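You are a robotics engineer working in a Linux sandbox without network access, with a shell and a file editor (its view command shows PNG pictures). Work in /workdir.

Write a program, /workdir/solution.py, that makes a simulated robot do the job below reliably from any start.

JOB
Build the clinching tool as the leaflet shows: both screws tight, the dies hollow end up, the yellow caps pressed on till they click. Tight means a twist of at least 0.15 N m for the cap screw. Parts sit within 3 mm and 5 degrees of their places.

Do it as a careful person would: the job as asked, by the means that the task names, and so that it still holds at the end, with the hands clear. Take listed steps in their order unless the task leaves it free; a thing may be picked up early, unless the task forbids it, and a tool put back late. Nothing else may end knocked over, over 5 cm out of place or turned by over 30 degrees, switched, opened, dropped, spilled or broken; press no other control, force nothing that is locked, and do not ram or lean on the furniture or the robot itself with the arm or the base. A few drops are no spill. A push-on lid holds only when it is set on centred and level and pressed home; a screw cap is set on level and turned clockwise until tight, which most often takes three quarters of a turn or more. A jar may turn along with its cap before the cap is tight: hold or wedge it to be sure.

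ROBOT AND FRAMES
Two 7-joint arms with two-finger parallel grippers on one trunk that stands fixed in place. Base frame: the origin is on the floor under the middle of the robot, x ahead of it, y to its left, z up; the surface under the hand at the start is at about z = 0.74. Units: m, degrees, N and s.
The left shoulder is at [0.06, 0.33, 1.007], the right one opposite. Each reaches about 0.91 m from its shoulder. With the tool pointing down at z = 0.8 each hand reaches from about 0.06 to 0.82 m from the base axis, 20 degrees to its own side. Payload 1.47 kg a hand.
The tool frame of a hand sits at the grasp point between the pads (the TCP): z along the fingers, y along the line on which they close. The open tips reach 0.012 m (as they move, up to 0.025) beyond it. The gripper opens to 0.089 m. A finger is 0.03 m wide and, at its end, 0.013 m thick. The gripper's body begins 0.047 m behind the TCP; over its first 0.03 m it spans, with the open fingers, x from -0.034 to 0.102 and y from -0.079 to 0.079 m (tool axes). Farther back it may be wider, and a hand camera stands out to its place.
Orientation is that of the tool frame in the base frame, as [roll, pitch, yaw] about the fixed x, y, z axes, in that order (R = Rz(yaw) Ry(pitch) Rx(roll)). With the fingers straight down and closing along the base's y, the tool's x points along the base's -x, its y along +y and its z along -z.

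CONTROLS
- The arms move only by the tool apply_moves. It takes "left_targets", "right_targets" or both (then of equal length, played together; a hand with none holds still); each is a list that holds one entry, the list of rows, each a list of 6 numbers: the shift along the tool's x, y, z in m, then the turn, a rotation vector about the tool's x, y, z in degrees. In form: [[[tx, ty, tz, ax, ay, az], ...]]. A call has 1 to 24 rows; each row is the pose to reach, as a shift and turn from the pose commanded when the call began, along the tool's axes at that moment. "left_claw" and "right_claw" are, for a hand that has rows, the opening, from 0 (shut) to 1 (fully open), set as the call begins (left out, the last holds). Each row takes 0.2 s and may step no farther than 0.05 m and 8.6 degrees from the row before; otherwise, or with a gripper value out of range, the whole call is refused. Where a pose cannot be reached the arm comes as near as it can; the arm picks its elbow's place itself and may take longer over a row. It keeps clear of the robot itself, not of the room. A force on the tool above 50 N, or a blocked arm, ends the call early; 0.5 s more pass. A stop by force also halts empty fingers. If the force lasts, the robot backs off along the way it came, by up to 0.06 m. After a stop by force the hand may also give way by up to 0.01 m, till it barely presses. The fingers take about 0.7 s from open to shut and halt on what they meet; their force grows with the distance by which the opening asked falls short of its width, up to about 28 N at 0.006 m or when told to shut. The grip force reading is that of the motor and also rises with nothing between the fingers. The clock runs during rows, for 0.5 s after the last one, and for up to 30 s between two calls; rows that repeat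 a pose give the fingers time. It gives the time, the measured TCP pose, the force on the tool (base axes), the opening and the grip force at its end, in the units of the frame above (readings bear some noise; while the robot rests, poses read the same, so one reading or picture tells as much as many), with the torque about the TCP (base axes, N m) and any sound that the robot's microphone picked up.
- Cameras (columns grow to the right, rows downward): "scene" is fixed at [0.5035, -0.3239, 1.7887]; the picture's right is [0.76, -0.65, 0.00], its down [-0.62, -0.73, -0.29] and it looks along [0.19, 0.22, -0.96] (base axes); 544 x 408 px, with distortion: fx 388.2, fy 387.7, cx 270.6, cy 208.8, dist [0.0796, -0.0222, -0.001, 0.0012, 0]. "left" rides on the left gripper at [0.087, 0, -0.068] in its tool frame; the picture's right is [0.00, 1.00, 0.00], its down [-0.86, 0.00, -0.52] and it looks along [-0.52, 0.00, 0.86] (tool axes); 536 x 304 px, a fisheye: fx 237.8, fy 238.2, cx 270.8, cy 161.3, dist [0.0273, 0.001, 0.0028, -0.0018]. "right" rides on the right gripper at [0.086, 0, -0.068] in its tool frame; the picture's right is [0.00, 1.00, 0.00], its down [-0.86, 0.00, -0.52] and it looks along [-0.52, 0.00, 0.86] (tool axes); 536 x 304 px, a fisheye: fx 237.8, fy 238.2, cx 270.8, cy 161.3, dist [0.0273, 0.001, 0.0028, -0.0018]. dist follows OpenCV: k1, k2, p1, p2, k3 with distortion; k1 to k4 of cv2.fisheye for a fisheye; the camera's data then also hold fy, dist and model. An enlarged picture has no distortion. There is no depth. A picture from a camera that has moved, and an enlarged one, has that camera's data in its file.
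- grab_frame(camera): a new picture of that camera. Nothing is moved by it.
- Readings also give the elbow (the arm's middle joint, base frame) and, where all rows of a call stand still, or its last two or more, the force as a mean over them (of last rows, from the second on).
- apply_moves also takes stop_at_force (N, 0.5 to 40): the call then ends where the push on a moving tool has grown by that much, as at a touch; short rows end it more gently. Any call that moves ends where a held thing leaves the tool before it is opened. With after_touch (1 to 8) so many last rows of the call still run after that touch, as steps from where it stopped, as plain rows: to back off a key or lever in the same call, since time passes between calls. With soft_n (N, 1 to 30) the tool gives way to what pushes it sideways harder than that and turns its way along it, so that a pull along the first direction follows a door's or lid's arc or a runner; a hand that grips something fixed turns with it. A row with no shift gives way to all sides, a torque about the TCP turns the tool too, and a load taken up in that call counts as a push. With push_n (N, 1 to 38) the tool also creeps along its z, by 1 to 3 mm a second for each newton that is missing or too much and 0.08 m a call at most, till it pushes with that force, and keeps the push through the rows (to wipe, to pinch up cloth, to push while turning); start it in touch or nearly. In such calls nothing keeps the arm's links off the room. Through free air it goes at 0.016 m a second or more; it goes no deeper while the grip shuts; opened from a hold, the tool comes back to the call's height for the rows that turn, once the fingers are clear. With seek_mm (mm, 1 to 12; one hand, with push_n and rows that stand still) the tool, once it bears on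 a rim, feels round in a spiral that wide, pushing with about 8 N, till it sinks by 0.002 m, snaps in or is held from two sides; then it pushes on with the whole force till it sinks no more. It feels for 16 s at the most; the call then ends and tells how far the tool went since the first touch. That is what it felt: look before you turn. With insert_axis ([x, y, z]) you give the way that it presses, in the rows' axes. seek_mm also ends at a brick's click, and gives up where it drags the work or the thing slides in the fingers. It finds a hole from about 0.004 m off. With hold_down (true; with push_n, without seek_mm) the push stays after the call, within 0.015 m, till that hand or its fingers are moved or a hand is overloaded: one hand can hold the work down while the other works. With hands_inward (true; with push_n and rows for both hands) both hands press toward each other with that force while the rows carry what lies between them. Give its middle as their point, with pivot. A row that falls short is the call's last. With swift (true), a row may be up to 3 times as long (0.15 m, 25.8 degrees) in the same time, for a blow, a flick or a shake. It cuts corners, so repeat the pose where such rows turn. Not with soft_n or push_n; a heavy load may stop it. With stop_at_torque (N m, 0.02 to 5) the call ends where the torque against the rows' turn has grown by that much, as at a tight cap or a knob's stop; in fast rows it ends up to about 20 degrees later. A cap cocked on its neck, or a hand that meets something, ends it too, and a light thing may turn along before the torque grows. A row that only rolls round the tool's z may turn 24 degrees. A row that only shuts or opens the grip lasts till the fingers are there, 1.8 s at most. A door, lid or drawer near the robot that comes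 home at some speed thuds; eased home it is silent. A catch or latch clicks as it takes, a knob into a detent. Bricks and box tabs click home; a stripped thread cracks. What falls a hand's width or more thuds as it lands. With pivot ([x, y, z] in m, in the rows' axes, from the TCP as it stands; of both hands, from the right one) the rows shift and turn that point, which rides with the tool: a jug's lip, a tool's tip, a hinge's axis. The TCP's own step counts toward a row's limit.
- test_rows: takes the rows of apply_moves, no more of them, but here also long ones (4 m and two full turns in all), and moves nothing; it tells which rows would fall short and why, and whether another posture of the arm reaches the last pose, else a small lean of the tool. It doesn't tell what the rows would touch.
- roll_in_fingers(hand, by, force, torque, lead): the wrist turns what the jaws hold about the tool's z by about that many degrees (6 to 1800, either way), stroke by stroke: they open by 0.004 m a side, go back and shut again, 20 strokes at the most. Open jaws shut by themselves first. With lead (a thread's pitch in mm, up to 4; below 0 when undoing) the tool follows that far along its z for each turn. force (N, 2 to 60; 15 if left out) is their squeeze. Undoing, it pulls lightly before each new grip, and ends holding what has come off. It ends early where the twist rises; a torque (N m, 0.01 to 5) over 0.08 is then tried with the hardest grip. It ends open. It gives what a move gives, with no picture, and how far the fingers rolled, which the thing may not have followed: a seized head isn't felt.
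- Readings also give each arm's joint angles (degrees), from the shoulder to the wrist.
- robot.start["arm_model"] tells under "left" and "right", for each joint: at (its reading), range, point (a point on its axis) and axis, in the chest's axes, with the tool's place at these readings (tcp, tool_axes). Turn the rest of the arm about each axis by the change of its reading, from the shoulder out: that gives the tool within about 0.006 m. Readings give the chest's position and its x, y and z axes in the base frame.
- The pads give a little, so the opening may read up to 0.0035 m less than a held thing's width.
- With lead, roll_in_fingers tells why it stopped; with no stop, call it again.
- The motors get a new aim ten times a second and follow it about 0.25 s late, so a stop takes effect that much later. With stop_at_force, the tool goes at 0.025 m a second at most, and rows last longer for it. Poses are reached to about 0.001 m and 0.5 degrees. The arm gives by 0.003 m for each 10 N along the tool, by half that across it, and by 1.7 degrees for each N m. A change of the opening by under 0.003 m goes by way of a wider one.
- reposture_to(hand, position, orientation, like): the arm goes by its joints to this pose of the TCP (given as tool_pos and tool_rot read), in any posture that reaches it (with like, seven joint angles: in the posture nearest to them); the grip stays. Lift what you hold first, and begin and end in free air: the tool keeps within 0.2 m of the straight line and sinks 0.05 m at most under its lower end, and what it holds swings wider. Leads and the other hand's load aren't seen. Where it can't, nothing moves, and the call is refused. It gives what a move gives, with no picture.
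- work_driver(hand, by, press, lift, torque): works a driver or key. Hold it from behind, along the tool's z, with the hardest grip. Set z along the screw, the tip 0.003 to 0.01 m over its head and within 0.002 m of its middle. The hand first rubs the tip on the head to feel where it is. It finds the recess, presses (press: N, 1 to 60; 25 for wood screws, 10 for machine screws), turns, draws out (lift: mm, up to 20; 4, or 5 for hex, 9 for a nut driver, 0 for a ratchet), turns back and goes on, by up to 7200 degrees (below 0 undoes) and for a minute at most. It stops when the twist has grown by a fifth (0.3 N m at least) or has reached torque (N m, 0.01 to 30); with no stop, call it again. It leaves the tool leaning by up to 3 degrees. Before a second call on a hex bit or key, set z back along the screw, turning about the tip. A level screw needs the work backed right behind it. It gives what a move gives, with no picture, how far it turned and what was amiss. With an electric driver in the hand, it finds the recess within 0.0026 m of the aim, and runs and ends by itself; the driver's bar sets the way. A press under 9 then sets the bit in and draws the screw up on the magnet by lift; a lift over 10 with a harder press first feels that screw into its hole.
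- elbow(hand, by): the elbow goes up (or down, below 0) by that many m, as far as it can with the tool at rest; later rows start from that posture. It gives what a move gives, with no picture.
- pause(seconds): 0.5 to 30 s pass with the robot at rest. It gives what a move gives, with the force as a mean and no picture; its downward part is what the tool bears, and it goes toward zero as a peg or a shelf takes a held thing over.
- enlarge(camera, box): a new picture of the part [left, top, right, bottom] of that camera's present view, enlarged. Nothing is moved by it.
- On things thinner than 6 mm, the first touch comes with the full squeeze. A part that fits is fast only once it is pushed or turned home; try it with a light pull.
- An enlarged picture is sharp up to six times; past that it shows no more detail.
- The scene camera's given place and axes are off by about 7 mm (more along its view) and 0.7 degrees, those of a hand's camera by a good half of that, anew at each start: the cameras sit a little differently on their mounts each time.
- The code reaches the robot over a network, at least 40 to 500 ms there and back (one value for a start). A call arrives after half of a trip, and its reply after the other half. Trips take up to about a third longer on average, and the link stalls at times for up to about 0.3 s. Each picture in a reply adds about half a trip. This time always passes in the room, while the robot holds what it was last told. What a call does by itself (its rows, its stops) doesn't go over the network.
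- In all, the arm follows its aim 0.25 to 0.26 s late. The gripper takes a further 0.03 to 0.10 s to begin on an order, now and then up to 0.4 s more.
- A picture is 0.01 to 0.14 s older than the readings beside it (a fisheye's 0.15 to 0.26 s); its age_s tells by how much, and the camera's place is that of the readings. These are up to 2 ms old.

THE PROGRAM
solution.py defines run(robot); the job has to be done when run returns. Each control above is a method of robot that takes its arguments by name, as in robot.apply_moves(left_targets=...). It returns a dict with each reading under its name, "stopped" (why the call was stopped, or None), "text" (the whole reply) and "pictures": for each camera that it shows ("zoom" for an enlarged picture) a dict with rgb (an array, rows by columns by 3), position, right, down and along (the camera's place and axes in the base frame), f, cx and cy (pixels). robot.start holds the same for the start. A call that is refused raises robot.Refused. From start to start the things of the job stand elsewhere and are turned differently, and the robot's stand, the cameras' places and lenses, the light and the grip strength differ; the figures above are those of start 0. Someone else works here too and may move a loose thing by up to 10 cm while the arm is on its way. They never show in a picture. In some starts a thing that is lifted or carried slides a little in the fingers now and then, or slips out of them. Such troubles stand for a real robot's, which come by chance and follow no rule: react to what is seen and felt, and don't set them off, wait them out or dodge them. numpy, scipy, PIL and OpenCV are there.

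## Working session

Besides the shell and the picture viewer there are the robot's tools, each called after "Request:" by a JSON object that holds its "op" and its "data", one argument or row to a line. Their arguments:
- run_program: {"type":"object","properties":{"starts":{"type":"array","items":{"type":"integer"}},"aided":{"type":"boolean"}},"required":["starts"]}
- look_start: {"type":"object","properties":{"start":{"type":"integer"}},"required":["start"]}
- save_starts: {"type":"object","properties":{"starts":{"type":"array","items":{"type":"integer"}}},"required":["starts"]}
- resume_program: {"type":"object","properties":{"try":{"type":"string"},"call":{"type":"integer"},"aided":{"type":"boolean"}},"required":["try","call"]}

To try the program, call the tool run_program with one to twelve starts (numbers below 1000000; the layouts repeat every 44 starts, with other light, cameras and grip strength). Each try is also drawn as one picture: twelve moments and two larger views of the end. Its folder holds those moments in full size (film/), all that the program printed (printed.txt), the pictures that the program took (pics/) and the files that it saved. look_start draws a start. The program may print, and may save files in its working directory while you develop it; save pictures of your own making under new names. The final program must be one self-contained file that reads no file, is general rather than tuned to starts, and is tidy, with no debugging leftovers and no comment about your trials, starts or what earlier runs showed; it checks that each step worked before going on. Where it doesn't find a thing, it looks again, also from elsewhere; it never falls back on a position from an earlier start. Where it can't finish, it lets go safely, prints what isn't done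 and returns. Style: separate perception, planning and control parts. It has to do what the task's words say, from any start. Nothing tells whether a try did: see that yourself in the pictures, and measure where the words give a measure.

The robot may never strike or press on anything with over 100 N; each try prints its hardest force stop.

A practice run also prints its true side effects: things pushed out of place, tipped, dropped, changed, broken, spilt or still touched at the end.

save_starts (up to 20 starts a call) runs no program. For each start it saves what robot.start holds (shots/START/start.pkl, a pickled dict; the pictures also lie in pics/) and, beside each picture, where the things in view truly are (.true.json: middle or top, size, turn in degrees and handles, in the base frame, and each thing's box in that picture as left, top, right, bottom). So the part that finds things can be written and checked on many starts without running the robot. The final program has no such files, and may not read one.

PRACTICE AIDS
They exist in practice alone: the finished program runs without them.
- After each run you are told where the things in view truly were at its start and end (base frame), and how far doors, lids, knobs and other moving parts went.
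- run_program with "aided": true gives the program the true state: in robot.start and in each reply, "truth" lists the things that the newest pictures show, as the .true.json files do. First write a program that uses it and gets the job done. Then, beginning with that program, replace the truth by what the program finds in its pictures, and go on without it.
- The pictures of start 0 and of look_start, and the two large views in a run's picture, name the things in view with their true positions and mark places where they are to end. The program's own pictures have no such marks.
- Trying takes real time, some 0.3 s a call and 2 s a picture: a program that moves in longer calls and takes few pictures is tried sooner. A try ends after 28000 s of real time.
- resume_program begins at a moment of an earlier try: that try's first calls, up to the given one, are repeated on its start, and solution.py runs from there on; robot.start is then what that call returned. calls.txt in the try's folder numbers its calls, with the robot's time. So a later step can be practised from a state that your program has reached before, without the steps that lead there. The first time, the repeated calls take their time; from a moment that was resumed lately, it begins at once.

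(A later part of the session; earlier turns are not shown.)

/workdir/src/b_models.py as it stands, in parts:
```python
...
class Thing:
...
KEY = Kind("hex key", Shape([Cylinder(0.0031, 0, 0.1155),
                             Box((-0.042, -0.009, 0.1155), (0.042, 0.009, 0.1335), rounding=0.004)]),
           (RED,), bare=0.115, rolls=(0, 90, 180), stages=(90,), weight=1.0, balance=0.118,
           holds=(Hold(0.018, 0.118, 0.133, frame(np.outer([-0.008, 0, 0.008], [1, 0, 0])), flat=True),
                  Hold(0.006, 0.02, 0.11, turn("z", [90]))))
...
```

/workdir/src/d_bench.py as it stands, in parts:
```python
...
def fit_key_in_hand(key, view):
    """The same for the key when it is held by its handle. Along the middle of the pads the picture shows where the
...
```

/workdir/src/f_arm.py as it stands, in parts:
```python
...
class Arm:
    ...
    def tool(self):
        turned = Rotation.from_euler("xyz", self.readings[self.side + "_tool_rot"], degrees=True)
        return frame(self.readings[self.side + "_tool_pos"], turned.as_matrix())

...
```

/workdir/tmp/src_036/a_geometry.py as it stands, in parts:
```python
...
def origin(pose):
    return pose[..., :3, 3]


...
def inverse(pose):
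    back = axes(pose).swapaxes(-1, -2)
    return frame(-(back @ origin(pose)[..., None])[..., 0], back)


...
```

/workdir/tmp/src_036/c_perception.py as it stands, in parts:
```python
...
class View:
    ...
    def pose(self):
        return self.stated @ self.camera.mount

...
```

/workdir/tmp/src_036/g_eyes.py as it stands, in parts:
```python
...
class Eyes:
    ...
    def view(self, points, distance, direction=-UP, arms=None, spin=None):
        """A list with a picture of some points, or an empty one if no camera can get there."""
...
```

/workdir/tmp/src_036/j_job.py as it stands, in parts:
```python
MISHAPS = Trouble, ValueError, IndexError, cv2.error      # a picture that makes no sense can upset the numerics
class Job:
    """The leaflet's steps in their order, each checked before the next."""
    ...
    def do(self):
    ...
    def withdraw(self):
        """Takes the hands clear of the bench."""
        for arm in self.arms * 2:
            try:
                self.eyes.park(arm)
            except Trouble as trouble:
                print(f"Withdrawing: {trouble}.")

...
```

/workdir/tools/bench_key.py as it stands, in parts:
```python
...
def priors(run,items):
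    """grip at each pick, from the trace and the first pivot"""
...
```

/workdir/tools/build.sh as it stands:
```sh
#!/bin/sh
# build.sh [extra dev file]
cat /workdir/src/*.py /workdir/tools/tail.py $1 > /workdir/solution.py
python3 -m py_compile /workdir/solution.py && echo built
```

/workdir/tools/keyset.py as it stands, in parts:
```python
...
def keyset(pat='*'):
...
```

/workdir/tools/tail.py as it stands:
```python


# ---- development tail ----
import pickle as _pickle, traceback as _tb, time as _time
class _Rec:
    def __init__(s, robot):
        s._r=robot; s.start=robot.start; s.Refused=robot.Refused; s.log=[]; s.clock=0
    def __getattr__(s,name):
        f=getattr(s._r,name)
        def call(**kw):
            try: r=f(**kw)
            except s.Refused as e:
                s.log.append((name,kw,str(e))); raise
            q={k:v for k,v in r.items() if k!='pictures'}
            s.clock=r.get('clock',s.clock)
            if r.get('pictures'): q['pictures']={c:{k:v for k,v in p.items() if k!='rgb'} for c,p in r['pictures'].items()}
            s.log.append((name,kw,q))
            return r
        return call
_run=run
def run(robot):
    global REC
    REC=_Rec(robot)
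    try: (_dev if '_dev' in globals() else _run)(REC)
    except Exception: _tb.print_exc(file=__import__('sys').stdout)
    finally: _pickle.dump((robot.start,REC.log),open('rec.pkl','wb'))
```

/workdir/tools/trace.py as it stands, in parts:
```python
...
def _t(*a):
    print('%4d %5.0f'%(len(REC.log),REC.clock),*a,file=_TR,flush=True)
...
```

```bash
cd /workdir; cat src/e_planning.py
```

```text
# ======================================================================================
# Planning: where a hand can go, how it takes hold of a thing, and from where it looks
# ======================================================================================

JAW_PLAY = 0.006            # between an open pad and the thing
HEADROOM = 0.02
MOST_LEAN, MOST_SPIN = 56, 140


class Relief:
    """The heights of the bench and its things on a grid. What is above it can be lowered straight to there."""

    CELL, CORNER, SIZE = 0.002, (0.0, -1.2), (700, 1200)

    def __init__(self, things):
        self.things = things
        self.height = np.full(self.SIZE, TABLE_HEIGHT, np.float32)
        self._widened = {}
        for thing in things:
            low = np.maximum(self._cell(thing.hull.min(0) - self.CELL), 0)
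            high = np.add(self._cell(thing.hull.max(0) + self.CELL), 1)
            window = self.height[low[0]:high[0], low[1]:high[1]]
            plan = (np.indices(window.shape).reshape(2, -1).T + low) * self.CELL + self.CORNER
            back, sky = inverse(thing.pose), thing.centre + 1000 * UP
            for solid in thing.kind.shape.solids:
                enter, leave = solid.crossing(mapped(back, np.pad(plan, [(0, 0), (0, 1)])), mapped(back, sky), -0.0002)
                np.maximum(window, np.where(leave > enter, leave * sky[2], 0).reshape(window.shape), out=window)

    def _cell(self, points):
        return [((points[..., k] - self.CORNER[k]) / self.CELL + 0.5).astype(np.int32) for k in (0, 1)]

    def _under(self, grid, points):
        row, column = self._cell(points)
        return grid.take(row * self.SIZE[1] + column, mode="clip")

    def lift(self, points, margin):
        """By how much each set of points must rise to clear all that is within a margin beside it."""
        if margin not in self._widened:
            disc = cv2.getStructuringElement(cv2.MORPH_ELLIPSE, (2 * round(margin / self.CELL) + 1,) * 2)
            self._widened[margin] = cv2.dilate(self.height, disc)
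        return np.max(self._under(self._widened[margin], points) - points[..., 2], -1)

    def free_radius(self, spots):
        distance = cv2.distanceTransform(np.uint8(self.height < TABLE_HEIGHT + 0.001), cv2.DIST_L2, 5)
        return self._under(distance, spots) * self.CELL


@lru_cache(maxsize=None)
def probes(width):
    """Points on a gripper that is open for a width: on its pads, on its knuckles and on the rest."""
    gap = min(width + 2 * JAW_PLAY, FULL_GAP)
    boxes = gripper(gap)
    pads = np.concatenate([box.creases(0.004)[:, 0] for box in boxes[:2]])
    pads = pads[pads[:, 2] > fingertip(gap) - 0.025] + (fingertip(width) - fingertip(gap)) * UP
    knuckles, body = (np.concatenate([part(spacing)[:, 0] for box in group for part in (box.creases, box.skin)])
                      for group, spacing in ((boxes[:4], 0.012), (boxes[4:], 0.024)))
    return pads, knuckles[knuckles[:, 2] < fingertip(gap) - 0.02], body


class Reach:
    """What one arm can reach with its elbow up."""

    def __init__(self, shoulder):
        self.shoulder = shoulder
        self.refused = []           # poses of the tool that the robot said it would fall short of

    def wrist(self, tools):
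        """Where the wrist joint is, and how far the hand is spun from pointing its camera outward."""
        along = z_axis(tools)
        back = origin(tools) - 0.247 * along
        outward = unit((back - self.shoulder) * [1, 1, 0])
        outward = unit(outward - along * np.sum(outward * along, -1, keepdims=True))
        return back - 0.076 * outward, heading(np.einsum("...i,...ij->...j", outward, axes(tools)))

    def strain(self, tools, rise=0.0):
        """How awkward poses are, also when raised somewhat; infinite where they are out of reach."""
        wrist, spin = self.wrist(tools)
        lean = angle(z_axis(tools), -UP)
        spans = np.stack([np.linalg.norm(wrist + up * UP - self.shoulder, axis=-1) for up in (0, rise)])
        near, far = spans.min(0), spans.max(0)
        stretch = np.maximum(far - 0.59, 0) + np.maximum(0.2 - near, 0)
        cost = (lean / 30) ** 2 + 0.4 * (spin / 100) ** 2 + stretch / 0.04
        possible = (lean < MOST_LEAN) & (abs(spin) < MOST_SPIN) & (near > 0.115) & (far < 0.634)
        for pose in self.refused:
            alike = np.einsum("...ij,ij->...", axes(tools), axes(pose)) > 1 + 2 * np.cos(np.radians(25))
            possible &= ~alike | (np.linalg.norm(origin(tools) - origin(pose), axis=-1) > 0.1)
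        return np.where(possible, cost, np.inf)

    def bulk(self, tools, width):
        """Points on the gripper's body and under the wrist."""
        housing = np.concatenate([0.055 * circle(0.055, 0.025) - 0.03 * UP, 0.03 * circle(0.03, 0.025) - 0.06 * UP])
        return np.concatenate([mapped(tools, probes(width)[2]), self.wrist(tools)[0][..., None, :] + housing], -2)

    def course(self, start, end):
        """Poses on an arc round the shoulder, a row apart, that keep the hand's spin within its range."""
        def polar(tool):
            offset = origin(tool) - self.shoulder
            local = axes(turn("z", -heading(offset)) @ tool)
            lean = swing(-UP, local[:, 2])
            spin = heading(rotation(-lean) @ local[:, 0])
            return np.r_[heading(offset), np.hypot(*offset[:2]), tool[2, 3], spin, lean]

        def poses(count):
            values = np.linspace(polar(start), polar(end), count + 1)
            local = frame(values[:, 1:3] @ [[1, 0, 0], [0, 0, 1]], rotation(values[:, 4:])) @ turn("z", values[:, 3])
            return shifted(turn("z", values[:, 0]) @ local @ turn("x", 180), self.shoulder * [1, 1, 0])

        fine = poses(40)
        return poses(max(1, int(np.ceil(40 * rows_needed(fine[:-1], fine[1:]).max()))))

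    def flight(self, relief, start, end, width, load):
        """A course that keeps above everything. The load is a cloud of points in the tool's axes."""
        poses = self.course(start, end)
        points = np.concatenate([self.bulk(poses, width), mapped(poses, np.concatenate([*probes(width)[:2], load]))], 1)
        lifts = relief.lift(points, 0.026)
        for thing in relief.things:
            if thing.loose:     # it may have been moved since it was seen
                near = np.linalg.norm((points - thing.centre)[..., :2], axis=-1) < 0.1 + thing.kind.shape.radius / 2
                lifts = np.maximum(lifts, np.max(np.where(near, thing.hull[:, 2].max() - points[..., 2] - 0.01, -1), 1))
        needed = poses[:, 2, 3] + np.maximum(lifts + HEADROOM, 0)
        poses[:, 2, 3] = np.minimum(np.maximum.accumulate(needed), np.maximum.accumulate(needed[::-1])[::-1])
        return np.concatenate([poses, end[None]])


def rows_needed(start, end, stride=0.042, sweep=7.6):
    turned = np.linalg.norm(rotation_vector(axes(inverse(start) @ end)), axis=-1)
    return np.maximum(np.linalg.norm(origin(end) - origin(start), axis=-1) / stride, turned / sweep)


SIGHT = unit(np.array([-0.37, 0.0, 0.93]))      # the middle of the camera's view past the open fingers


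def viewpoints(reach, relief, start, point, distance, direction=-UP, spin=None):
    """Poses for a look at a point, roughly along a direction, with their costs; the best first."""
    spins, tilts, ranges = combinations(np.arange(-120, 121, 20), np.arange(-40, 56, 8), [1, 1.2, 1.45])
    tools = turn("z", heading(point - reach.shoulder) + spins) @ turn("x", 180) @ turn("y", tilts)
    sight = axes(tools) @ SIGHT
    tools = shifted(tools, point - distance * ranges[:, None] * sight - axes(tools) @ CAMERA_PLACE)
    points = np.concatenate([reach.bulk(tools, FULL_GAP), mapped(tools, probes(FULL_GAP)[0])], 1)
    cost = 0.5 * reach.strain(tools) + angle(sight, direction) / 12 + 4 * (ranges - 1)
    cost += rows_needed(start, tools) / 25 if spin is None else abs(spins - spin) / 25
    cost[relief.lift(points, 0.026) > -HEADROOM] = np.inf
    return [(cost[i], tools[i]) for i in np.argsort(cost) if np.isfinite(cost[i])]


@dataclass
class Grasps:
    """Ways to hold a kind of thing, one per row."""
    tools: np.ndarray           # the tool's pose in the thing's axes
    widths: np.ndarray
    bearings: np.ndarray        # how long a stretch of it lies well within the pads
    levers: np.ndarray          # from the middle of that stretch to the centre of gravity, in the tool's axes

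    def __getitem__(self, index):
        return Grasps(self.tools[index], self.widths[index], self.bearings[index], self.levers[index])


@lru_cache(maxsize=None)
def grasps_of(kind):
    found = []
    cloud = kind.shape.cloud[::len(kind.shape.cloud) // 500 + 1].astype(np.float32)
    for hold in kind.holds:
        tip, length = fingertip(hold.width), hold.top - hold.bottom
        heights = hold.bottom + length * ticks(length, max(0.004, length / 7))
        pitch, height, across, depth = combinations(np.arange(-170, 181, 10), heights,
                                                    [-0.011, -0.005, 0, 0.005, 0.011], [0.003, 0.006, 0.0095])
        tools = frame(np.outer(height, UP)) @ turn("y", pitch) @ turn("x", 180)
        tools = tools @ frame(np.c_[-across, 0 * across, depth - tip])
        line = mapped(inverse(tools), np.outer(hold.bottom + length * ticks(length, 0.001), UP))
        off_middle = abs(line - (tip - PAD_LENGTH / 2) * UP)
        within = np.minimum(PAD_WIDTH / 2 - off_middle[..., 0], PAD_LENGTH / 2 - off_middle[..., 2])
        share = np.clip(within / 0.004, 0, 1)
        bearings = share.mean(1) * length * (2 if hold.flat else 1)
        middles = np.sum(share[..., None] * line, 1) / share.sum(1, keepdims=True)
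        for base in hold.frames:
            back = inverse(base @ tools)
            x, y, z = np.moveaxis(mapped(back.astype(np.float32), cloud), -1, 0)
            in_a_finger = (abs(y) > hold.width / 2 + 0.001) & (abs(x) < PAD_WIDTH / 2 + 0.003) & (z < tip + 0.003)
            keep = ~np.any(in_a_finger | (z < -0.038), 1) & (bearings > 0.0024)
            levers = mapped(back, kind.balance * UP) - middles
            found.append([(base @ tools)[keep], np.full(keep.sum(), hold.width), bearings[keep], levers[keep]])
    return Grasps(*map(np.concatenate, zip(*found)))


def twins(kind, pose):
    """The poses in which a thing looks the same and that differ for a hand."""
    if kind.period:
        return pose @ turn("z", np.arange(0, 360, kind.period))
    if abs(z_axis(pose)[2]) > 0.9:
        return pose @ turn("z", np.arange(0, 360, 30))
    return pose @ turn("z", heading(axes(pose).T @ UP) + np.array([0, 180]))


def grasp_costs(reach, relief, kind, grasps, poses, rise, slack=0.0):
    """The cost of each grasp (rows) on a thing in each of some poses (columns); infinite where it won't do."""
    costs = np.full((len(grasps.widths), len(poses)), np.inf)
    upright = z_axis(grasps.tools) @ poses[:, 2, :3].T < -np.cos(np.radians(MOST_LEAN))
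    for width in np.unique(grasps.widths):
        pads, knuckles, _ = probes(width)
        for pairs in batches(np.argwhere(upright & (grasps.widths == width)[:, None]), 400):
            some = grasps[pairs[:, 0]]
            tools = poses[pairs[:, 1]] @ some.tools
            torque = kind.weight * np.sum(np.cross(some.levers, [0, 1, 0]) * tools[:, 2, :3], 1)
            lift = relief.lift(mapped(tools, pads), 0.002)
            cost = reach.strain(tools, rise) + (torque / (6 * some.bearings)) ** 2 + 2 * tools[:, 2, 1] ** 2
            cost += np.where(lift < slack - 0.0012, 400 * np.maximum(lift + 0.004, 0), np.inf)
            live = np.isfinite(cost)
            fingers, bulk = mapped(tools[live], knuckles), reach.bulk(tools[live], width)
            tight = np.maximum(relief.lift(fingers, 0.004), relief.lift(bulk, 0.012)) > slack - 0.004
            close = np.maximum(relief.lift(fingers, 0.012), relief.lift(bulk, 0.026)) > -0.01
            costs[tuple(pairs[live].T)] = np.where(tight, np.inf, cost[live] + close)
    return costs


def holding_costs(grasps):
    """Firm grasps with the thing on the tool's axis cost least."""
    off_axis = abs(origin(inverse(grasps.tools))[:, 0]) * z_axis(grasps.tools)[:, 2] ** 8
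    return 0.012 / np.minimum(grasps.bearings, 0.03) + 25 * off_axis


def staging_poses(reaches, relief, outline, thing, rolls):
    """Poses on free spots of the bench in which a thing may be set down."""
    spots = np.column_stack(combinations(np.arange(0.25, 0.9, 0.02), np.arange(-0.7, 0.7, 0.02), 0))
    room = np.minimum(relief.free_radius(spots), inside(outline, spots) - 0.02) - thing.kind.shape.radius
    spots, room = spots[room > 0.015], room[room > 0.015]
    if not len(spots):
        return
    distances = np.stack([np.linalg.norm((spots - reach.shoulder)[:, :2], axis=1) for reach in reaches])
    stretch = (np.maximum(abs(distances - 0.5) - 0.08, 0) / 0.07) ** 2
    crowding = 40 * np.maximum(0.1 - room, 0)
    errand = 2 * np.linalg.norm((spots - thing.centre)[:, :2], axis=1)
    for index in sorted({np.argmin(crowding + stretch.sum(0)), *np.argmin(crowding + errand + stretch, 1)}):
        for roll in rolls:
            yaws = np.arange(0, 360 if roll else thing.kind.period or 1, 45)
            yield from shifted(resting(thing.kind, roll, yaws, TABLE_HEIGHT), spots[index])


@dataclass
class Move:
    """A pick and a place by one arm."""
    cost: float
    arm: int = 0
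    grasp: Grasps = None
    pick: np.ndarray = None     # the tool's pose
    goal: np.ndarray = None     # the thing's pose at the end
    seated: bool = False        # the goal is its seat, not a stop on the way


def plan_move(reaches, bench, thing, seat=None, slack=0.0):
    """The next move that takes a thing toward a seat or, without one, out of the way."""
    kind, grasps, relief = thing.kind, grasps_of(thing.kind), Relief(bench.others(thing))
    holding = holding_costs(grasps)

    def end(pose, slack=0.0):
        poses = twins(kind, pose)
        costs = np.stack([grasp_costs(reach, relief, kind, grasps, poses, 0.06, slack) for reach in reaches])
        return costs.min(2), np.int8(costs.argmin(2)), poses

    def cheapest(first, last, seated=False):
        costs = first[0] + last[0] + holding
        best = np.unravel_index(costs.argmin(), costs.shape)
        grasp = grasps[best[1]]
        return Move(costs[best], best[0], grasp, first[2][first[1][best]] @ grasp.tools, last[2][last[1][best]], seated)

    here, stops = end(thing.pose), [] if seat is None else [(end(seat, slack), 0)]
    moves = [cheapest(here, stops[0][0], True) if stops else Move(np.inf)]
    if moves[0].cost > 6 and np.isfinite(here[0]).any():
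        rolls = [roll for roll in kind.stages if roll < max(100, tilt(thing.pose))]
        for pose in sorted(staging_poses(reaches, relief, bench.outline, thing, rolls), key=tilt):
            stage = end(pose)
            onward = tilt(pose) / 30 if seat is None else min(cheapest(stage, stop).cost + rest for stop, rest in stops)
            if tilt(pose) < tilt(thing.pose) - 20:      # any such step toward upright is a gain
                onward = min(onward, 30 + tilt(pose) / 10)
            stops.append((stage, onward + 3))
            moves.append(cheapest(here, stage))
            moves[-1].cost += onward + 3
    return min(moves, key=lambda move: move.cost)


def find_obstacle(reaches, bench, thing, seat, slack):
    """A loose thing that keeps another from being taken to its seat; the other itself if there is none."""
    def distance(other):
        gaps = np.linalg.norm(other.hull[:, None, :2] - np.r_[thing.hull, [origin(seat)]][:, :2], axis=-1)
        return gaps.min()

    near = sorted((other for other in bench.others(thing) if other.loose and other.kind is not KEY), key=distance)
    for count, other in enumerate(near[:4], 1):
        if distance(other) > 0.12:
            break
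        if np.isfinite(plan_move(reaches, Bench(bench.outline, bench.others(*near[:count])), thing, seat, slack).cost):
            return other
    return thing


def plan_setting_down(reach, bench, thing, grasp, rolls):
    """Poses in which a thing that is held can be set down, the best first."""
    relief = Relief(bench.others(thing))
    stages = staging_poses([reach], relief, bench.outline, thing, rolls)
    poses = [twin for pose in stages for twin in twins(thing.kind, pose)]
    costs = grasp_costs(reach, relief, thing.kind, grasp, np.reshape(poses, (-1, 4, 4)), 0.06)[0]
    return [poses[i] for i in np.argsort(costs) if np.isfinite(costs[i])]


def presses_on(thing):
    """Ways to set the shut fingertips on a thing's top, as grasps of no width."""
    cloud = mapped(thing.pose, thing.kind.shape.cloud)
    off_balance = np.linalg.norm((cloud - mapped(thing.pose, thing.kind.balance * UP))[:, :2], axis=1)
    top = cloud[np.argmax(cloud[:, 2] - 0.1 * off_balance)]
    spins, leans = combinations(np.arange(0, 360, 15), [-40, -25, -10, 0, 10, 25, 40])
    edges = np.outer(np.sign(leans), [-0.013, 0, 0]) + fingertip(0) * UP
    tools = frame(top) @ turn("z", spins) @ turn("x", 180) @ turn("y", leans) @ frame(-edges)
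    return Grasps(inverse(thing.pose) @ tools, np.zeros(len(tools)), np.ones(len(tools)), np.zeros((len(tools), 3)))


def plan_drag(reaches, bench, thing):
    """A stroke of the fingertips on a thing's top that draws it to where it is easier to grip."""
    kind, relief, presses = thing.kind, Relief(bench.others(thing)), presses_on(thing)
    cloud, moves = mapped(thing.pose, kind.shape.cloud), [Move(np.inf)]
    for shift in np.concatenate([length * circle(length, 1) for length in (0.02, 0.04, 0.07)]):
        poses = shifted(thing.pose, np.outer(np.linspace(0, 1, 5), shift))
        rubs = relief.lift(mapped(poses, kind.shape.cloud), 0)
        if rubs.max() > max(rubs[0], 0) + 0.002 or inside(bench.outline, cloud + shift).min() < 0.04:
            continue
        costs = np.stack([grasp_costs(reach, relief, kind, presses, poses, 0.04).max(1) for reach in reaches])
        if np.isfinite(costs.min()):
            arm, best = np.unravel_index(costs.argmin(), costs.shape)
            gripping = min(grasp_costs(reach, relief, kind, grasps_of(kind), twins(kind, poses[-1]), 0.06).min()
                           for reach in reaches)
            crowding = np.mean([relief.lift((cloud + shift)[:, None], margin) > 0.003 for margin in (0.012, 0.026)])
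            moves.append(Move(costs.min() + min(gripping, 30) + 10 * crowding, arm, presses[best],
                              thing.pose @ presses.tools[best], poses[-1]))
    return min(moves, key=lambda move: move.cost)


STROKE_STEP = 20


def stroke_costs(reach, relief, grasps, head, least=4):
    """The key's poses round a screw head, clockwise, and the costs (grasp, first pose, length) of strokes."""
    poses = frame(head) @ turn("z", -np.arange(0, 360, STROKE_STEP))
    single = grasp_costs(reach, relief, KEY, grasps, poses, 0.03)
    worst = np.maximum.accumulate(np.stack([np.roll(single, -k, 1) for k in range(13)], -1), -1)
    worst[..., :least] = np.inf
    return poses, worst - 0.15 * np.arange(13)


def plan_key(reaches, bench, key, heads):
    """The arm and the grip on the key's handle with which it can be turned in each of the heads.
    The hand's camera should see the tip past the handle."""
    grasps, relief, poses = grasps_of(KEY), Relief(bench.others(key)), twins(KEY, key.pose)
    grasps = grasps[(grasps.widths == KEY.holds[0].width) & (angle(z_axis(grasps.tools), -UP) < 25)]
    handle, cameras = KEY.shape.solids[1], mapped(grasps.tools, CAMERA_PLACE)
    crossings = [handle.crossing(cameras, height * UP, 0) for height in (0.01, 0.02, 0.03)]
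    hidden = [4, 2, 0.5] @ np.array([leave > enter for enter, leave in crossings])
    costs = np.stack([grasp_costs(reach, relief, KEY, grasps, poses, 0.07) + (holding_costs(grasps) + hidden)[:, None]
                      + sum(stroke_costs(reach, relief, grasps, head)[1].min((1, 2)) for head in heads)[:, None]
                      for reach in reaches])
    arm, grasp, twin = np.unravel_index(costs.argmin(), costs.shape)
    return Move(costs.min(), arm, grasps[grasp], poses[twin] @ grasps.tools[grasp], poses[twin], True)


def plan_lookout(reach, relief, outline, grip, over):
    """The shift from a pose of the held key to one at which the hand's camera sees its shaft against the bare bench."""
    tool, shifts = over @ inverse(grip), np.concatenate([r * circle(r, 0.03) for r in np.arange(0.03, 0.25, 0.02)])
    mark = mapped(over, 0.015 * UP)
    sight = mark - mapped(tool, CAMERA_PLACE)
    ground = mark + sight * (TABLE_HEIGHT - mark[2]) / sight[2] + shifts
    room = np.minimum(relief.free_radius(ground), inside(outline, ground))
    points = np.concatenate([mapped(over, KEY.shape.cloud), reach.bulk(tool, KEY.holds[0].width)])
    lifts = np.maximum(relief.lift(points + shifts[:, None], 0.026) + HEADROOM, 0)
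    shifts = shifts + np.outer(lifts, UP)
    cost = reach.strain(shifted(tool, shifts)) + 15 * np.linalg.norm(shifts, axis=1) + 200 * np.maximum(0.045 - room, 0)
    return shifts[np.argmin(cost + 50 * lifts)]


def aligned(thing, goal):
    """The goal, for a round thing spun so that it takes the least turning to get there."""
    if thing.kind.period:
        return goal
    return frame(origin(goal), rotation(swing(z_axis(thing.pose), z_axis(goal))) @ axes(thing.pose))


def aligned_twin(thing, goal):
    """Of a goal and its twin, the one that is turned most like the thing."""
    return min(twins(thing.kind, goal), key=lambda twin: angle(twin[:3, 0], thing.pose[:3, 0]))


def way_in(tool):
    """The direction in which an open hand comes down on a thing: downward, but along the pads."""
    return unit(tool[:3, 1] * tool[2, 1] - UP)


def stand_off(tool, grasp, thing, relief, headroom=0.025):
    """The pose over a grasp at which the open pads are above the thing and all that is near them.
    Pads that are under an overhang of the thing come and go along the tool's axis."""
    pads, back, way = mapped(tool, probes(grasp.widths)[0]), inverse(thing.pose), way_in(tool)
    if thing.kind.shape.hides(mapped(back, pads), mapped(back, origin(tool) - way)).any():
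        way = z_axis(tool) / -tool[2, 2]
    return shifted(tool, -way * (max(relief.lift(pads, 0.014), 0.03) + headroom))


def jaw_gap(grasp):
    return grasp.widths + 2 * JAW_PLAY
```

```bash
cd /workdir; cat > tmp/dev_key.py <<'EOF'
def _dev(robot):
    job = Job(robot)
    job.tasks = job.tasks[:[n for n, _ in job.tasks].index("put the key back") + 1]
    try:
        job.do()
        print("key done", [round(t, 2) for t in job.tight.values()])
    except (*MISHAPS, Missing) as trouble:
        print(f"Stopped: {trouble}.")
    finally:
        job.withdraw()
EOF
cat tools/trace.py tmp/dev_key.py > tmp/dev_extra.py; tools/build.sh tmp/dev_extra.py
cat > tmp/k8.py <<'EOF'
exec(open('/workdir/tools/bench_key.py').read().split("if __name__")[0])
E=[]
for run,items,base,things in keyset(sys.argv[1]):
    P,log=priors(run,items)
    for v in items[:4]:
        if v.pick not in P: continue
        key=S.Thing(S.KEY,v.tool@P[v.pick]); t0=time.time()
        S.fit_key_in_hand(key,v); g=S.inverse(v.tool)@key.pose
        if v.tip is not None:
            old=next(np.array(k['pivot']) for n,k,r in log[v.call:] if 'pivot' in k)
            side=np.cross([0,1,0],v.up); e=[(x-v.tip)@side*1000 for x in (S.origin(g),old)]+[(S.origin(g)-v.tip)@v.up*1000,(S.origin(g)-v.tip)[1]*1000]; E.append(e)
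            print(run[:3],run[9:],v.call,'err %.1f old %.1f up %.1f y %.1f'%tuple(e),'%.1fs'%(time.time()-t0))
E=np.array(E); print(np.median(E,0),np.percentile(abs(E-np.median(E,0)),[50,90],axis=0))
EOF
timeout 500 python3 tmp/k8.py '036*' 2>&1 | tail -30
```

```text
built
036 145 463 err 1.4 old 0.6 up -0.6 y 0.3 0.2s
036 145 472 err 1.4 old 0.9 up -0.7 y 0.9 0.2s
036 35 325 err 1.5 old -0.4 up -0.9 y -0.2 0.2s
036 35 339 err 0.6 old -2.2 up -2.4 y 0.6 0.2s
036 38 310 err 2.2 old 1.3 up -0.5 y -0.1 0.2s
036 38 319 err 2.2 old 0.7 up -0.5 y 1.3 0.2s
036 44 347 err -0.4 old -2.2 up -0.5 y 0.0 0.2s
036 57 488 err 1.7 old 0.9 up -0.0 y 0.6 0.3s
036 57 499 err -0.5 old 0.6 up 0.8 y 0.3 0.3s
036 62 356 err 1.5 old 0.7 up -1.0 y 0.9 0.2s
036 9 386 err 2.1 old 0.3 up -0.6 y -0.2 0.2s
036 9 395 err -0.9 old -0.3 up 1.1 y 0.8 0.2s
[ 1.4591  0.617  -0.5499  0.4559] [[0.6766 0.2962 0.2129 0.4184]
 [1.9861 2.614  1.6226 0.6177]]
```

```bash
cd /workdir; timeout 560 python3 tmp/k8.py '03[012]*' 2>&1 | tail -70
```

```text
030 44 492 err 0.8 old -0.9 up -0.1 y -0.2 0.2s
030 45 454 err -1.0 old 1.0 up 0.8 y 0.6 0.2s
030 45 466 err 0.7 old 0.4 up 0.7 y -0.4 0.2s
030 60 301 err 8.3 old 0.8 up -2.3 y 0.2 0.2s
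030 60 314 err 3.5 old 1.1 up -1.5 y -0.8 0.2s
030 61 325 err 1.8 old 0.5 up -0.0 y 0.6 0.3s
030 61 335 err 1.3 old 0.1 up -0.2 y 0.9 0.3s
030 63 332 err -33.7 old 0.1 up -20.3 y 1.2 0.2s
030 63 344 err 1.1 old 0.5 up 0.2 y 0.4 0.3s
030 66 301 err 2.8 old 0.7 up -0.1 y 0.4 0.2s
030 66 311 err 1.6 old 0.5 up 0.1 y 0.9 0.2s
031 103 394 err -2.7 old 0.6 up 1.2 y 0.3 0.3s
031 106 311 err 1.5 old 0.6 up -0.0 y 0.3 0.2s
031 106 324 err 1.8 old 1.0 up -0.0 y 0.0 0.2s
031 108 319 err -0.1 old 0.3 up 1.2 y 0.4 0.2s
031 108 329 err 2.4 old 0.6 up 0.5 y 0.4 0.2s
031 109 357 err 2.8 old 1.6 up 0.0 y 1.0 0.2s
031 109 367 err 1.9 old 1.3 up -0.1 y 0.2 0.2s
031 94 304 err 2.0 old 1.0 up -0.5 y -0.1 0.2s
031 94 330 err -26.4 old 0.9 up -20.5 y 0.2 0.2s
031 98 296 err 2.0 old 0.7 up -0.9 y 0.3 0.2s
031 98 311 err 2.1 old 0.8 up -1.2 y -0.7 0.2s
031 99 335 err 1.5 old 0.1 up -0.5 y 0.0 0.2s
031 99 345 err -0.3 old -0.1 up -0.3 y 0.4 0.2s
032 132 425 err 2.7 old -0.5 up -4.6 y 0.4 0.2s
032 134 362 err 8.4 old -0.2 up -1.9 y 0.8 0.2s
032 134 388 err 4.0 old -1.0 up -0.9 y 0.1 0.2s
032 135 344 err 2.0 old 0.4 up -0.6 y 0.5 0.2s
032 135 353 err -1.1 old 1.2 up 0.3 y 0.4 0.2s
032 139 374 err -2.6 old 0.3 up 1.6 y -0.2 0.2s
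032 139 388 err 1.0 old -0.1 up -0.5 y 0.2 0.2s
032 141 292 err 0.7 old 0.6 up 0.9 y 0.6 0.2s
032 149 280 err -0.4 old 0.1 up -0.2 y 1.1 0.2s
032 149 293 err 1.3 old -0.0 up -0.2 y 0.6 0.2s
032 155 298 err 2.9 old 1.0 up -0.8 y 1.0 0.2s
032 155 311 err 1.3 old -0.3 up -0.6 y -0.5 0.2s
[ 1.518   0.5324 -0.1833  0.3636] [[0.8691 0.3907 0.4661 0.2369]
 [5.4739 0.9348 1.9575 0.7989]]
```

```bash
cd /workdir; cat >> tmp/dev_key.py <<'EOF'
_KEYLOG=[]
_newfit=fit_key_in_hand
def fit_key_in_hand(key, view):
    before=key.pose.copy()
    other=Thing(KEY,before.copy()); q=_rawfit(other,view,[])
    _newfit(key,view)
    _t('general q%.2f tip %s'%(q,(origin(inverse(view.tool)@other.pose)*1000).round(1)))
    _KEYLOG.append((len(REC.log),before,key.pose.copy(),other.pose.copy(),view.tool,view.camera.mount,view.camera.balance))
    _pickle.dump(_KEYLOG,open('keylog.pkl','wb'))
EOF
(echo "_rawfit=fit_in_hand"; cat tools/trace.py tmp/dev_key.py) > tmp/dev_extra.py; tools/build.sh tmp/dev_extra.py
```

```text
built
```

Request:
{"op": "run_program", "data": {
  "starts": [44,46,35,48,90,132,58,145]
}}

```text
start 44: the program ran to its end; ended at 1332 s after 768 calls; force stops 0; side effects: none; picture: runs/037_start44/film.png
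truly, at the start (base frame, m): die block middle [0.709, 0.284, 0.749], turned -107.0 degrees; clinch die middle [0.575, 0.173, 0.755], turned -177.0 degrees; guide pillar middle [0.598, 0.07, 0.792], turned 39.0 degrees; die spring middle [0.598, -0.274, 0.762], turned 130.0 degrees; clinch die middle [0.603, -0.035, 0.755], turned -15.0 degrees; guide pillar middle [0.6, 0.272, 0.792], turned 131.0 degrees; die spring middle [0.592, -0.166, 0.762], turned -144.0 degrees; punch plate middle [0.847, -0.218, 0.77], turned 67.0 degrees; cap screw middle [0.889, 0.193, 0.756], turned -172.0 degrees; stop cap middle [0.637, -0.33, 0.75], turned -5.0 degrees; cap screw middle [0.765, 0.029, 0.756], turned -69.0 degrees; stop cap middle [0.588, -0.502, 0.75], turned 59.0 degrees
truly, at the end (base frame, m): die block middle [0.72, -0.15, 0.774], turned -90.0 degrees; clinch die middle [0.575, 0.173, 0.755], turned -177.0 degrees; guide pillar middle [0.598, 0.07, 0.792], turned 39.0 degrees; die spring middle [0.598, -0.274, 0.762], turned 130.0 degrees; clinch die middle [0.603, -0.035, 0.755], turned -15.0 degrees; guide pillar middle [0.6, 0.272, 0.792], turned 131.0 degrees; die spring middle [0.592, -0.166, 0.762], turned -144.0 degrees; punch plate middle [0.847, -0.218, 0.77], turned 67.0 degrees; cap screw middle [0.8, 0.03, 0.747], turned 71.0 degrees; stop cap middle [0.637, -0.33, 0.75], turned -5.0 degrees; cap screw middle [0.72, -0.19, 0.78], turned 0.0 degrees; stop cap middle [0.588, -0.502, 0.75], turned 59.0 degrees; t-handle hex key middle [0.69, -0.532, 0.811], turned -90.0 degrees
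Trying to fit die block 1 of 1: the die block could not be gripped.
Trying to fit cap screw 1 of 2: the cap screw has slipped out of the fingers.
Trying to fit cap screw 2 of 2: the cap screw has slipped out of the fingers.
Trying to fit cap screw 2 of 2: the left arm fell short.
Trying to fit cap screw 2 of 2: the left arm fell short.
Trying to fit cap screw 2 of 2: the left arm fell short.
Trying to fit cap screw 2 of 2: the left arm fell short.
Trying to fit cap screw 2 of 2: the left arm fell short.
Trying to fit cap screw 2 of 2: the right arm fell short.
Trying to fit cap screw 2 of 2: the right arm fell short.
Trying to fit cap screw 2 of 2: the right arm fell short.
Trying to fit cap screw 2 of 2: the right arm fell short.
Trying to fit cap screw 2 of 2: the right arm fell short.
Trying to fit cap screw 2 of 2: the cap screw could not be gripped.
Stopped: the cap screw could not be gripped.

start 46: the program ran to its end; ended at 920 s after 533 calls; force stops 0; side effects: none; picture: runs/037_start46/film.png
truly, at the start (base frame, m): die block middle [0.742, 0.144, 0.749], turned 66.0 degrees; clinch die middle [0.478, 0.127, 0.755], turned -79.0 degrees; guide pillar middle [0.47, 0.332, 0.792], turned -138.0 degrees; die spring middle [0.445, -0.066, 0.762], turned -10.0 degrees; clinch die middle [0.885, 0.371, 0.755], turned -98.0 degrees; guide pillar middle [0.556, 0.236, 0.792], turned 135.0 degrees; die spring middle [0.477, -0.19, 0.762], turned -19.0 degrees; punch plate middle [0.75, -0.257, 0.782], turned 95.0 degrees; cap screw middle [0.769, 0.253, 0.756], turned -7.0 degrees; stop cap middle [0.758, 0.032, 0.75], turned -34.0 degrees; cap screw middle [0.783, 0.323, 0.756], turned -88.0 degrees; stop cap middle [0.736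, -0.072, 0.75], turned -151.0 degrees; t-handle hex key middle [0.59, -0.332, 0.811], turned -90.0 degrees
truly, at the end (base frame, m): die block middle [0.62, 0.05, 0.774], turned -90.0 degrees; clinch die middle [0.478, 0.127, 0.755], turned -79.0 degrees; guide pillar middle [0.47, 0.332, 0.792], turned -138.0 degrees; die spring middle [0.445, -0.066, 0.762], turned -10.0 degrees; clinch die middle [0.885, 0.371, 0.755], turned -98.0 degrees; guide pillar middle [0.556, 0.236, 0.792], turned 135.0 degrees; die spring middle [0.477, -0.19, 0.762], turned -19.0 degrees; punch plate middle [0.75, -0.257, 0.782], turned 95.0 degrees; cap screw middle [0.62, 0.01, 0.775], turned -92.0 degrees; stop cap middle [0.758, 0.032, 0.75], turned -34.0 degrees; cap screw middle [0.62, 0.09, 0.775], turned -145.0 degrees; stop cap middle [0.736, -0.072, 0.75], turned -151.0 degrees; t-handle hex key middle [0.589, -0.329, 0.811], turned -90.0 degrees
Trying to fit cap screw 1 of 2: the cap screw has slipped out of the fingers.
Trying to fit cap screw 1 of 2: the cap screw has swung round in the fingers.
key done [np.float64(0.36), np.float64(0.34)]

start 35: the program ran to its end; ended at 1140 s after 642 calls; force stops 0; side effects: none; picture: runs/037_start35/film.png
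truly, at the start (base frame, m): die block middle [0.581, 0.287, 0.749], turned -111.0 degrees; clinch die middle [0.576, 0.501, 0.755], turned 174.0 degrees; guide pillar middle [0.569, 0.385, 0.792], turned 156.0 degrees; die spring middle [0.519, 0.08, 0.762], turned -60.0 degrees; clinch die middle [0.798, 0.289, 0.755], turned 87.0 degrees; guide pillar middle [0.458, 0.208, 0.792], turned -59.0 degrees; die spring middle [0.564, -0.227, 0.762], turned 171.0 degrees; punch plate middle [0.541, -0.041, 0.776], turned 171.0 degrees; cap screw middle [0.796, 0.108, 0.756], turned 98.0 degrees; stop cap middle [0.716, -0.081, 0.75], turned 130.0 degrees; cap screw middle [0.816, 0.345, 0.756], turned -138.0 degrees; stop cap middle [0.765, 0.005, 0.75], turned 115.0 degrees; t-handle hex key middle [0.59, -0.332, 0.811], turned -90.0 degrees
truly, at the end (base frame, m): die block middle [0.62, 0.05, 0.774], turned 90.0 degrees; clinch die middle [0.576, 0.501, 0.755], turned 174.0 degrees; guide pillar middle [0.569, 0.385, 0.792], turned 156.0 degrees; die spring middle [0.519, 0.08, 0.762], turned -60.0 degrees; clinch die middle [0.798, 0.289, 0.755], turned 87.0 degrees; guide pillar middle [0.458, 0.208, 0.792], turned -59.0 degrees; die spring middle [0.564, -0.227, 0.762], turned 171.0 degrees; punch plate middle [0.709, -0.44, 0.766], turned 90.0 degrees; cap screw middle [0.62, 0.01, 0.775], turned 65.0 degrees; stop cap middle [0.716, -0.081, 0.75], turned 130.0 degrees; cap screw middle [0.62, 0.09, 0.775], turned 174.0 degrees; stop cap middle [0.765, 0.005, 0.75], turned 115.0 degrees; t-handle hex key middle [0.591, -0.332, 0.811], turned -90.0 degrees
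Trying to fit die block 1 of 1: the die block has slipped out of the fingers.
Trying to tighten the screws: the key cannot be turned in this grip.
Trying to tighten the screws: the hex key has slipped out of the fingers.
Trying to tighten the screws: the key cannot be turned in this grip.
Trying to tighten the screws: the key cannot be turned in this grip.
key done [np.float64(0.36), np.float64(0.34)]

start 48: the program ran to its end; ended at 716 s after 405 calls; force stops 0; side effects: none; picture: runs/037_start48/film.png
truly, at the start (base frame, m): die block middle [0.548, 0.336, 0.749], turned -125.0 degrees; clinch die middle [0.453, 0.219, 0.755], turned 119.0 degrees; guide pillar middle [0.711, 0.126, 0.792], turned 140.0 degrees; die spring middle [0.434, -0.022, 0.762], turned -83.0 degrees; clinch die middle [0.622, 0.581, 0.755], turned -19.0 degrees; guide pillar middle [0.634, 0.532, 0.792], turned -53.0 degrees; die spring middle [0.613, -0.303, 0.762], turned -118.0 degrees; punch plate middle [0.596, -0.044, 0.775], turned 53.0 degrees; cap screw middle [0.737, 0.368, 0.756], turned 131.0 degrees; stop cap middle [0.446, 0.084, 0.75], turned -146.0 degrees; cap screw middle [0.605, 0.454, 0.756], turned 103.0 degrees; stop cap middle [0.73, 0.008, 0.75], turned -142.0 degrees; t-handle hex key middle [0.54, -0.282, 0.811], turned -90.0 degrees
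truly, at the end (base frame, m): die block middle [0.57, 0.1, 0.774], turned 90.0 degrees; clinch die middle [0.453, 0.219, 0.755], turned 119.0 degrees; guide pillar middle [0.711, 0.126, 0.792], turned 140.0 degrees; die spring middle [0.434, -0.022, 0.762], turned -83.0 degrees; clinch die middle [0.622, 0.581, 0.755], turned -19.0 degrees; guide pillar middle [0.634, 0.532, 0.792], turned -53.0 degrees; die spring middle [0.613, -0.303, 0.762], turned -118.0 degrees; punch plate middle [0.73, -0.401, 0.766], turned -90.0 degrees; cap screw middle [0.57, 0.06, 0.775], turned 85.0 degrees; stop cap middle [0.446, 0.084, 0.75], turned -146.0 degrees; cap screw middle [0.57, 0.14, 0.775], turned 29.0 degrees; stop cap middle [0.73, 0.008, 0.75], turned -142.0 degrees; t-handle hex key middle [0.54, -0.281, 0.811], turned -90.0 degrees
key done [np.float64(0.39), np.float64(0.39)]

start 90: the program ran to its end; ended at 628 s after 341 calls; force stops 0; side effects: none; picture: runs/037_start90/film.png
truly, at the start (base frame, m): die block middle [0.742, 0.144, 0.749], turned 66.0 degrees; clinch die middle [0.478, 0.127, 0.755], turned -79.0 degrees; guide pillar middle [0.47, 0.332, 0.792], turned -138.0 degrees; die spring middle [0.445, -0.066, 0.762], turned -10.0 degrees; clinch die middle [0.885, 0.371, 0.755], turned -98.0 degrees; guide pillar middle [0.556, 0.236, 0.792], turned 135.0 degrees; die spring middle [0.477, -0.19, 0.762], turned -19.0 degrees; punch plate middle [0.75, -0.257, 0.782], turned 95.0 degrees; cap screw middle [0.769, 0.253, 0.756], turned -7.0 degrees; stop cap middle [0.758, 0.032, 0.75], turned -34.0 degrees; cap screw middle [0.783, 0.323, 0.756], turned -88.0 degrees; stop cap middle [0.736, -0.072, 0.75],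 turned -151.0 degrees; t-handle hex key middle [0.59, -0.332, 0.811], turned -90.0 degrees
truly, at the end (base frame, m): die block middle [0.62, 0.05, 0.774], turned -90.0 degrees; clinch die middle [0.478, 0.127, 0.755], turned -79.0 degrees; guide pillar middle [0.47, 0.332, 0.792], turned -138.0 degrees; die spring middle [0.445, -0.066, 0.762], turned -10.0 degrees; clinch die middle [0.885, 0.371, 0.755], turned -98.0 degrees; guide pillar middle [0.556, 0.236, 0.792], turned 135.0 degrees; die spring middle [0.477, -0.19, 0.762], turned -19.0 degrees; punch plate middle [0.75, -0.257, 0.782], turned 95.0 degrees; cap screw middle [0.62, 0.01, 0.775], turned -31.0 degrees; stop cap middle [0.758, 0.032, 0.75], turned -34.0 degrees; cap screw middle [0.62, 0.09, 0.775], turned -136.0 degrees; stop cap middle [0.736, -0.072, 0.75], turned -151.0 degrees; t-handle hex key middle [0.59, -0.331, 0.811], turned -90.0 degrees
key done [np.float64(0.37), np.float64(0.43)]

start 132: the program ran to its end; ended at 948 s after 506 calls; force stops 0; side effects: none; picture: runs/037_start132/film.png
truly, at the start (base frame, m): die block middle [0.709, 0.284, 0.749], turned -107.0 degrees; clinch die middle [0.575, 0.173, 0.755], turned -177.0 degrees; guide pillar middle [0.598, 0.07, 0.792], turned 39.0 degrees; die spring middle [0.598, -0.273, 0.762], turned 130.0 degrees; clinch die middle [0.603, -0.035, 0.755], turned -14.0 degrees; guide pillar middle [0.6, 0.272, 0.792], turned 131.0 degrees; die spring middle [0.592, -0.166, 0.762], turned -144.0 degrees; punch plate middle [0.847, -0.218, 0.77], turned 67.0 degrees; cap screw middle [0.889, 0.194, 0.756], turned -172.0 degrees; stop cap middle [0.637, -0.329, 0.75], turned -5.0 degrees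; cap screw middle [0.765, 0.029, 0.756], turned -69.0 degrees; stop cap middle [0.588, -0.502, 0.75], turned 59.0 degrees; t-handle hex key middle [0.69, -0.532, 0.811], turned -90.0 degrees
truly, at the end (base frame, m): die block middle [0.72, -0.15, 0.774], turned -90.0 degrees; clinch die middle [0.575, 0.173, 0.755], turned -177.0 degrees; guide pillar middle [0.598, 0.07, 0.792], turned 39.0 degrees; die spring middle [0.598, -0.273, 0.762], turned 130.0 degrees; clinch die middle [0.603, -0.035, 0.755], turned -14.0 degrees; guide pillar middle [0.6, 0.272, 0.792], turned 131.0 degrees; die spring middle [0.592, -0.166, 0.762], turned -144.0 degrees; punch plate middle [0.847, -0.218, 0.77], turned 67.0 degrees; cap screw middle [0.72, -0.11, 0.775], turned 161.0 degrees; stop cap middle [0.637, -0.329, 0.75], turned -5.0 degrees; cap screw middle [0.72, -0.19, 0.775], turned -102.0 degrees; stop cap middle [0.588, -0.502, 0.75], turned 59.0 degrees; t-handle hex key middle [0.69, -0.531, 0.811], turned -90.0 degrees
Trying to look over the bench: the left arm fell short.
Withdrawing: the left arm fell short.
key done [np.float64(0.38), np.float64(0.38)]

start 58: the program ran to its end; ended at 645 s after 356 calls; force stops 0; side effects: none; picture: runs/037_start58/film.png
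truly, at the start (base frame, m): die block middle [0.73, 0.37, 0.749], turned -148.0 degrees; clinch die middle [0.284, 0.328, 0.755], turned 116.0 degrees; guide pillar middle [0.615, 0.488, 0.792], turned -86.0 degrees; die spring middle [0.477, -0.276, 0.762], turned 143.0 degrees; clinch die middle [0.511, 0.225, 0.755], turned 163.0 degrees; guide pillar middle [0.655, 0.28, 0.792], turned -4.0 degrees; die spring middle [0.332, -0.05, 0.762], turned 32.0 degrees; punch plate middle [0.493, -0.179, 0.76], turned 3.0 degrees; cap screw middle [0.372, 0.247, 0.756], turned -7.0 degrees; stop cap middle [0.412, -0.286, 0.75], turned -140.0 degrees; cap screw middle [0.346, 0.351, 0.756], turned -178.0 degrees; stop cap middle [0.323, -0.309, 0.75], turned -98.0 degrees; t-handle hex key middle [0.44, -0.382, 0.811], turned -90.0 degrees; leaflet middle [0.74, 0.024, 0.873], turned -87.0 degrees
truly, at the end (base frame, m): die block middle [0.47, -0.001, 0.774], turned 90.0 degrees; clinch die middle [0.284, 0.328, 0.755], turned 116.0 degrees; guide pillar middle [0.615, 0.488, 0.792], turned -86.0 degrees; die spring middle [0.477, -0.276, 0.762], turned 143.0 degrees; clinch die middle [0.511, 0.225, 0.755], turned 163.0 degrees; guide pillar middle [0.655, 0.28, 0.792], turned -4.0 degrees; die spring middle [0.332, -0.05, 0.762], turned 32.0 degrees; punch plate middle [0.493, -0.179, 0.76], turned 3.0 degrees; cap screw middle [0.47, -0.04, 0.775], turned -79.0 degrees; stop cap middle [0.412, -0.286, 0.75], turned -140.0 degrees; cap screw middle [0.47, 0.04, 0.775], turned 150.0 degrees; stop cap middle [0.323, -0.309, 0.75], turned -98.0 degrees; t-handle hex key middle [0.44, -0.381, 0.811], turned -90.0 degrees
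key done [np.float64(0.38), np.float64(0.38)]

start 145: the program ran to its end; ended at 1726 s after 865 calls; force stops 0; side effects: none; picture: runs/037_start145/film.png
truly, at the start (base frame, m): die block middle [0.656, 0.365, 0.749], turned 179.0 degrees; clinch die middle [0.323, 0.293, 0.755], turned 49.0 degrees; guide pillar middle [0.382, 0.335, 0.792], turned -113.0 degrees; die spring middle [0.299, -0.272, 0.762], turned 83.0 degrees; clinch die middle [0.517, 0.118, 0.755], turned -86.0 degrees; guide pillar middle [0.384, 0.455, 0.792], turned 2.0 degrees; die spring middle [0.309, 0.058, 0.762], turned -4.0 degrees; punch plate middle [0.593, -0.169, 0.766], turned 110.0 degrees; cap screw middle [0.502, 0.103, 0.745], turned -94.0 degrees; stop cap middle [0.289, -0.042, 0.75], turned 72.0 degrees; cap screw middle [0.344, 0.096, 0.745], turned -57.0 degrees; stop cap middle [0.501, 0.034, 0.75], turned 135.0 degrees; t-handle hex key middle [0.39, -0.332, 0.811], turned -90.0 degrees
truly, at the end (base frame, m): die block middle [0.42, 0.05, 0.774], turned 90.0 degrees; clinch die middle [0.323, 0.293, 0.755], turned 49.0 degrees; guide pillar middle [0.382, 0.335, 0.792], turned -113.0 degrees; die spring middle [0.298, -0.27, 0.762], turned 83.0 degrees; clinch die middle [0.59, 0.021, 0.755], turned -98.0 degrees; guide pillar middle [0.384, 0.455, 0.792], turned 2.0 degrees; die spring middle [0.391, -0.18, 0.762], turned -43.0 degrees; punch plate middle [0.593, -0.169, 0.766], turned 110.0 degrees; cap screw middle [0.42, 0.09, 0.775], turned -131.0 degrees; stop cap middle [0.289, -0.042, 0.75], turned 72.0 degrees; cap screw middle [0.42, 0.01, 0.775], turned -79.0 degrees; stop cap middle [0.501, 0.034, 0.75],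 turned 135.0 degrees; t-handle hex key middle [0.391, -0.33, 0.811], turned 130.0 degrees
Trying to put the key back: the hex key has slipped out of the fingers.
Trying to put the key back: the hex key does not go in.
key done [np.float64(0.35), np.float64(0.35)]
```

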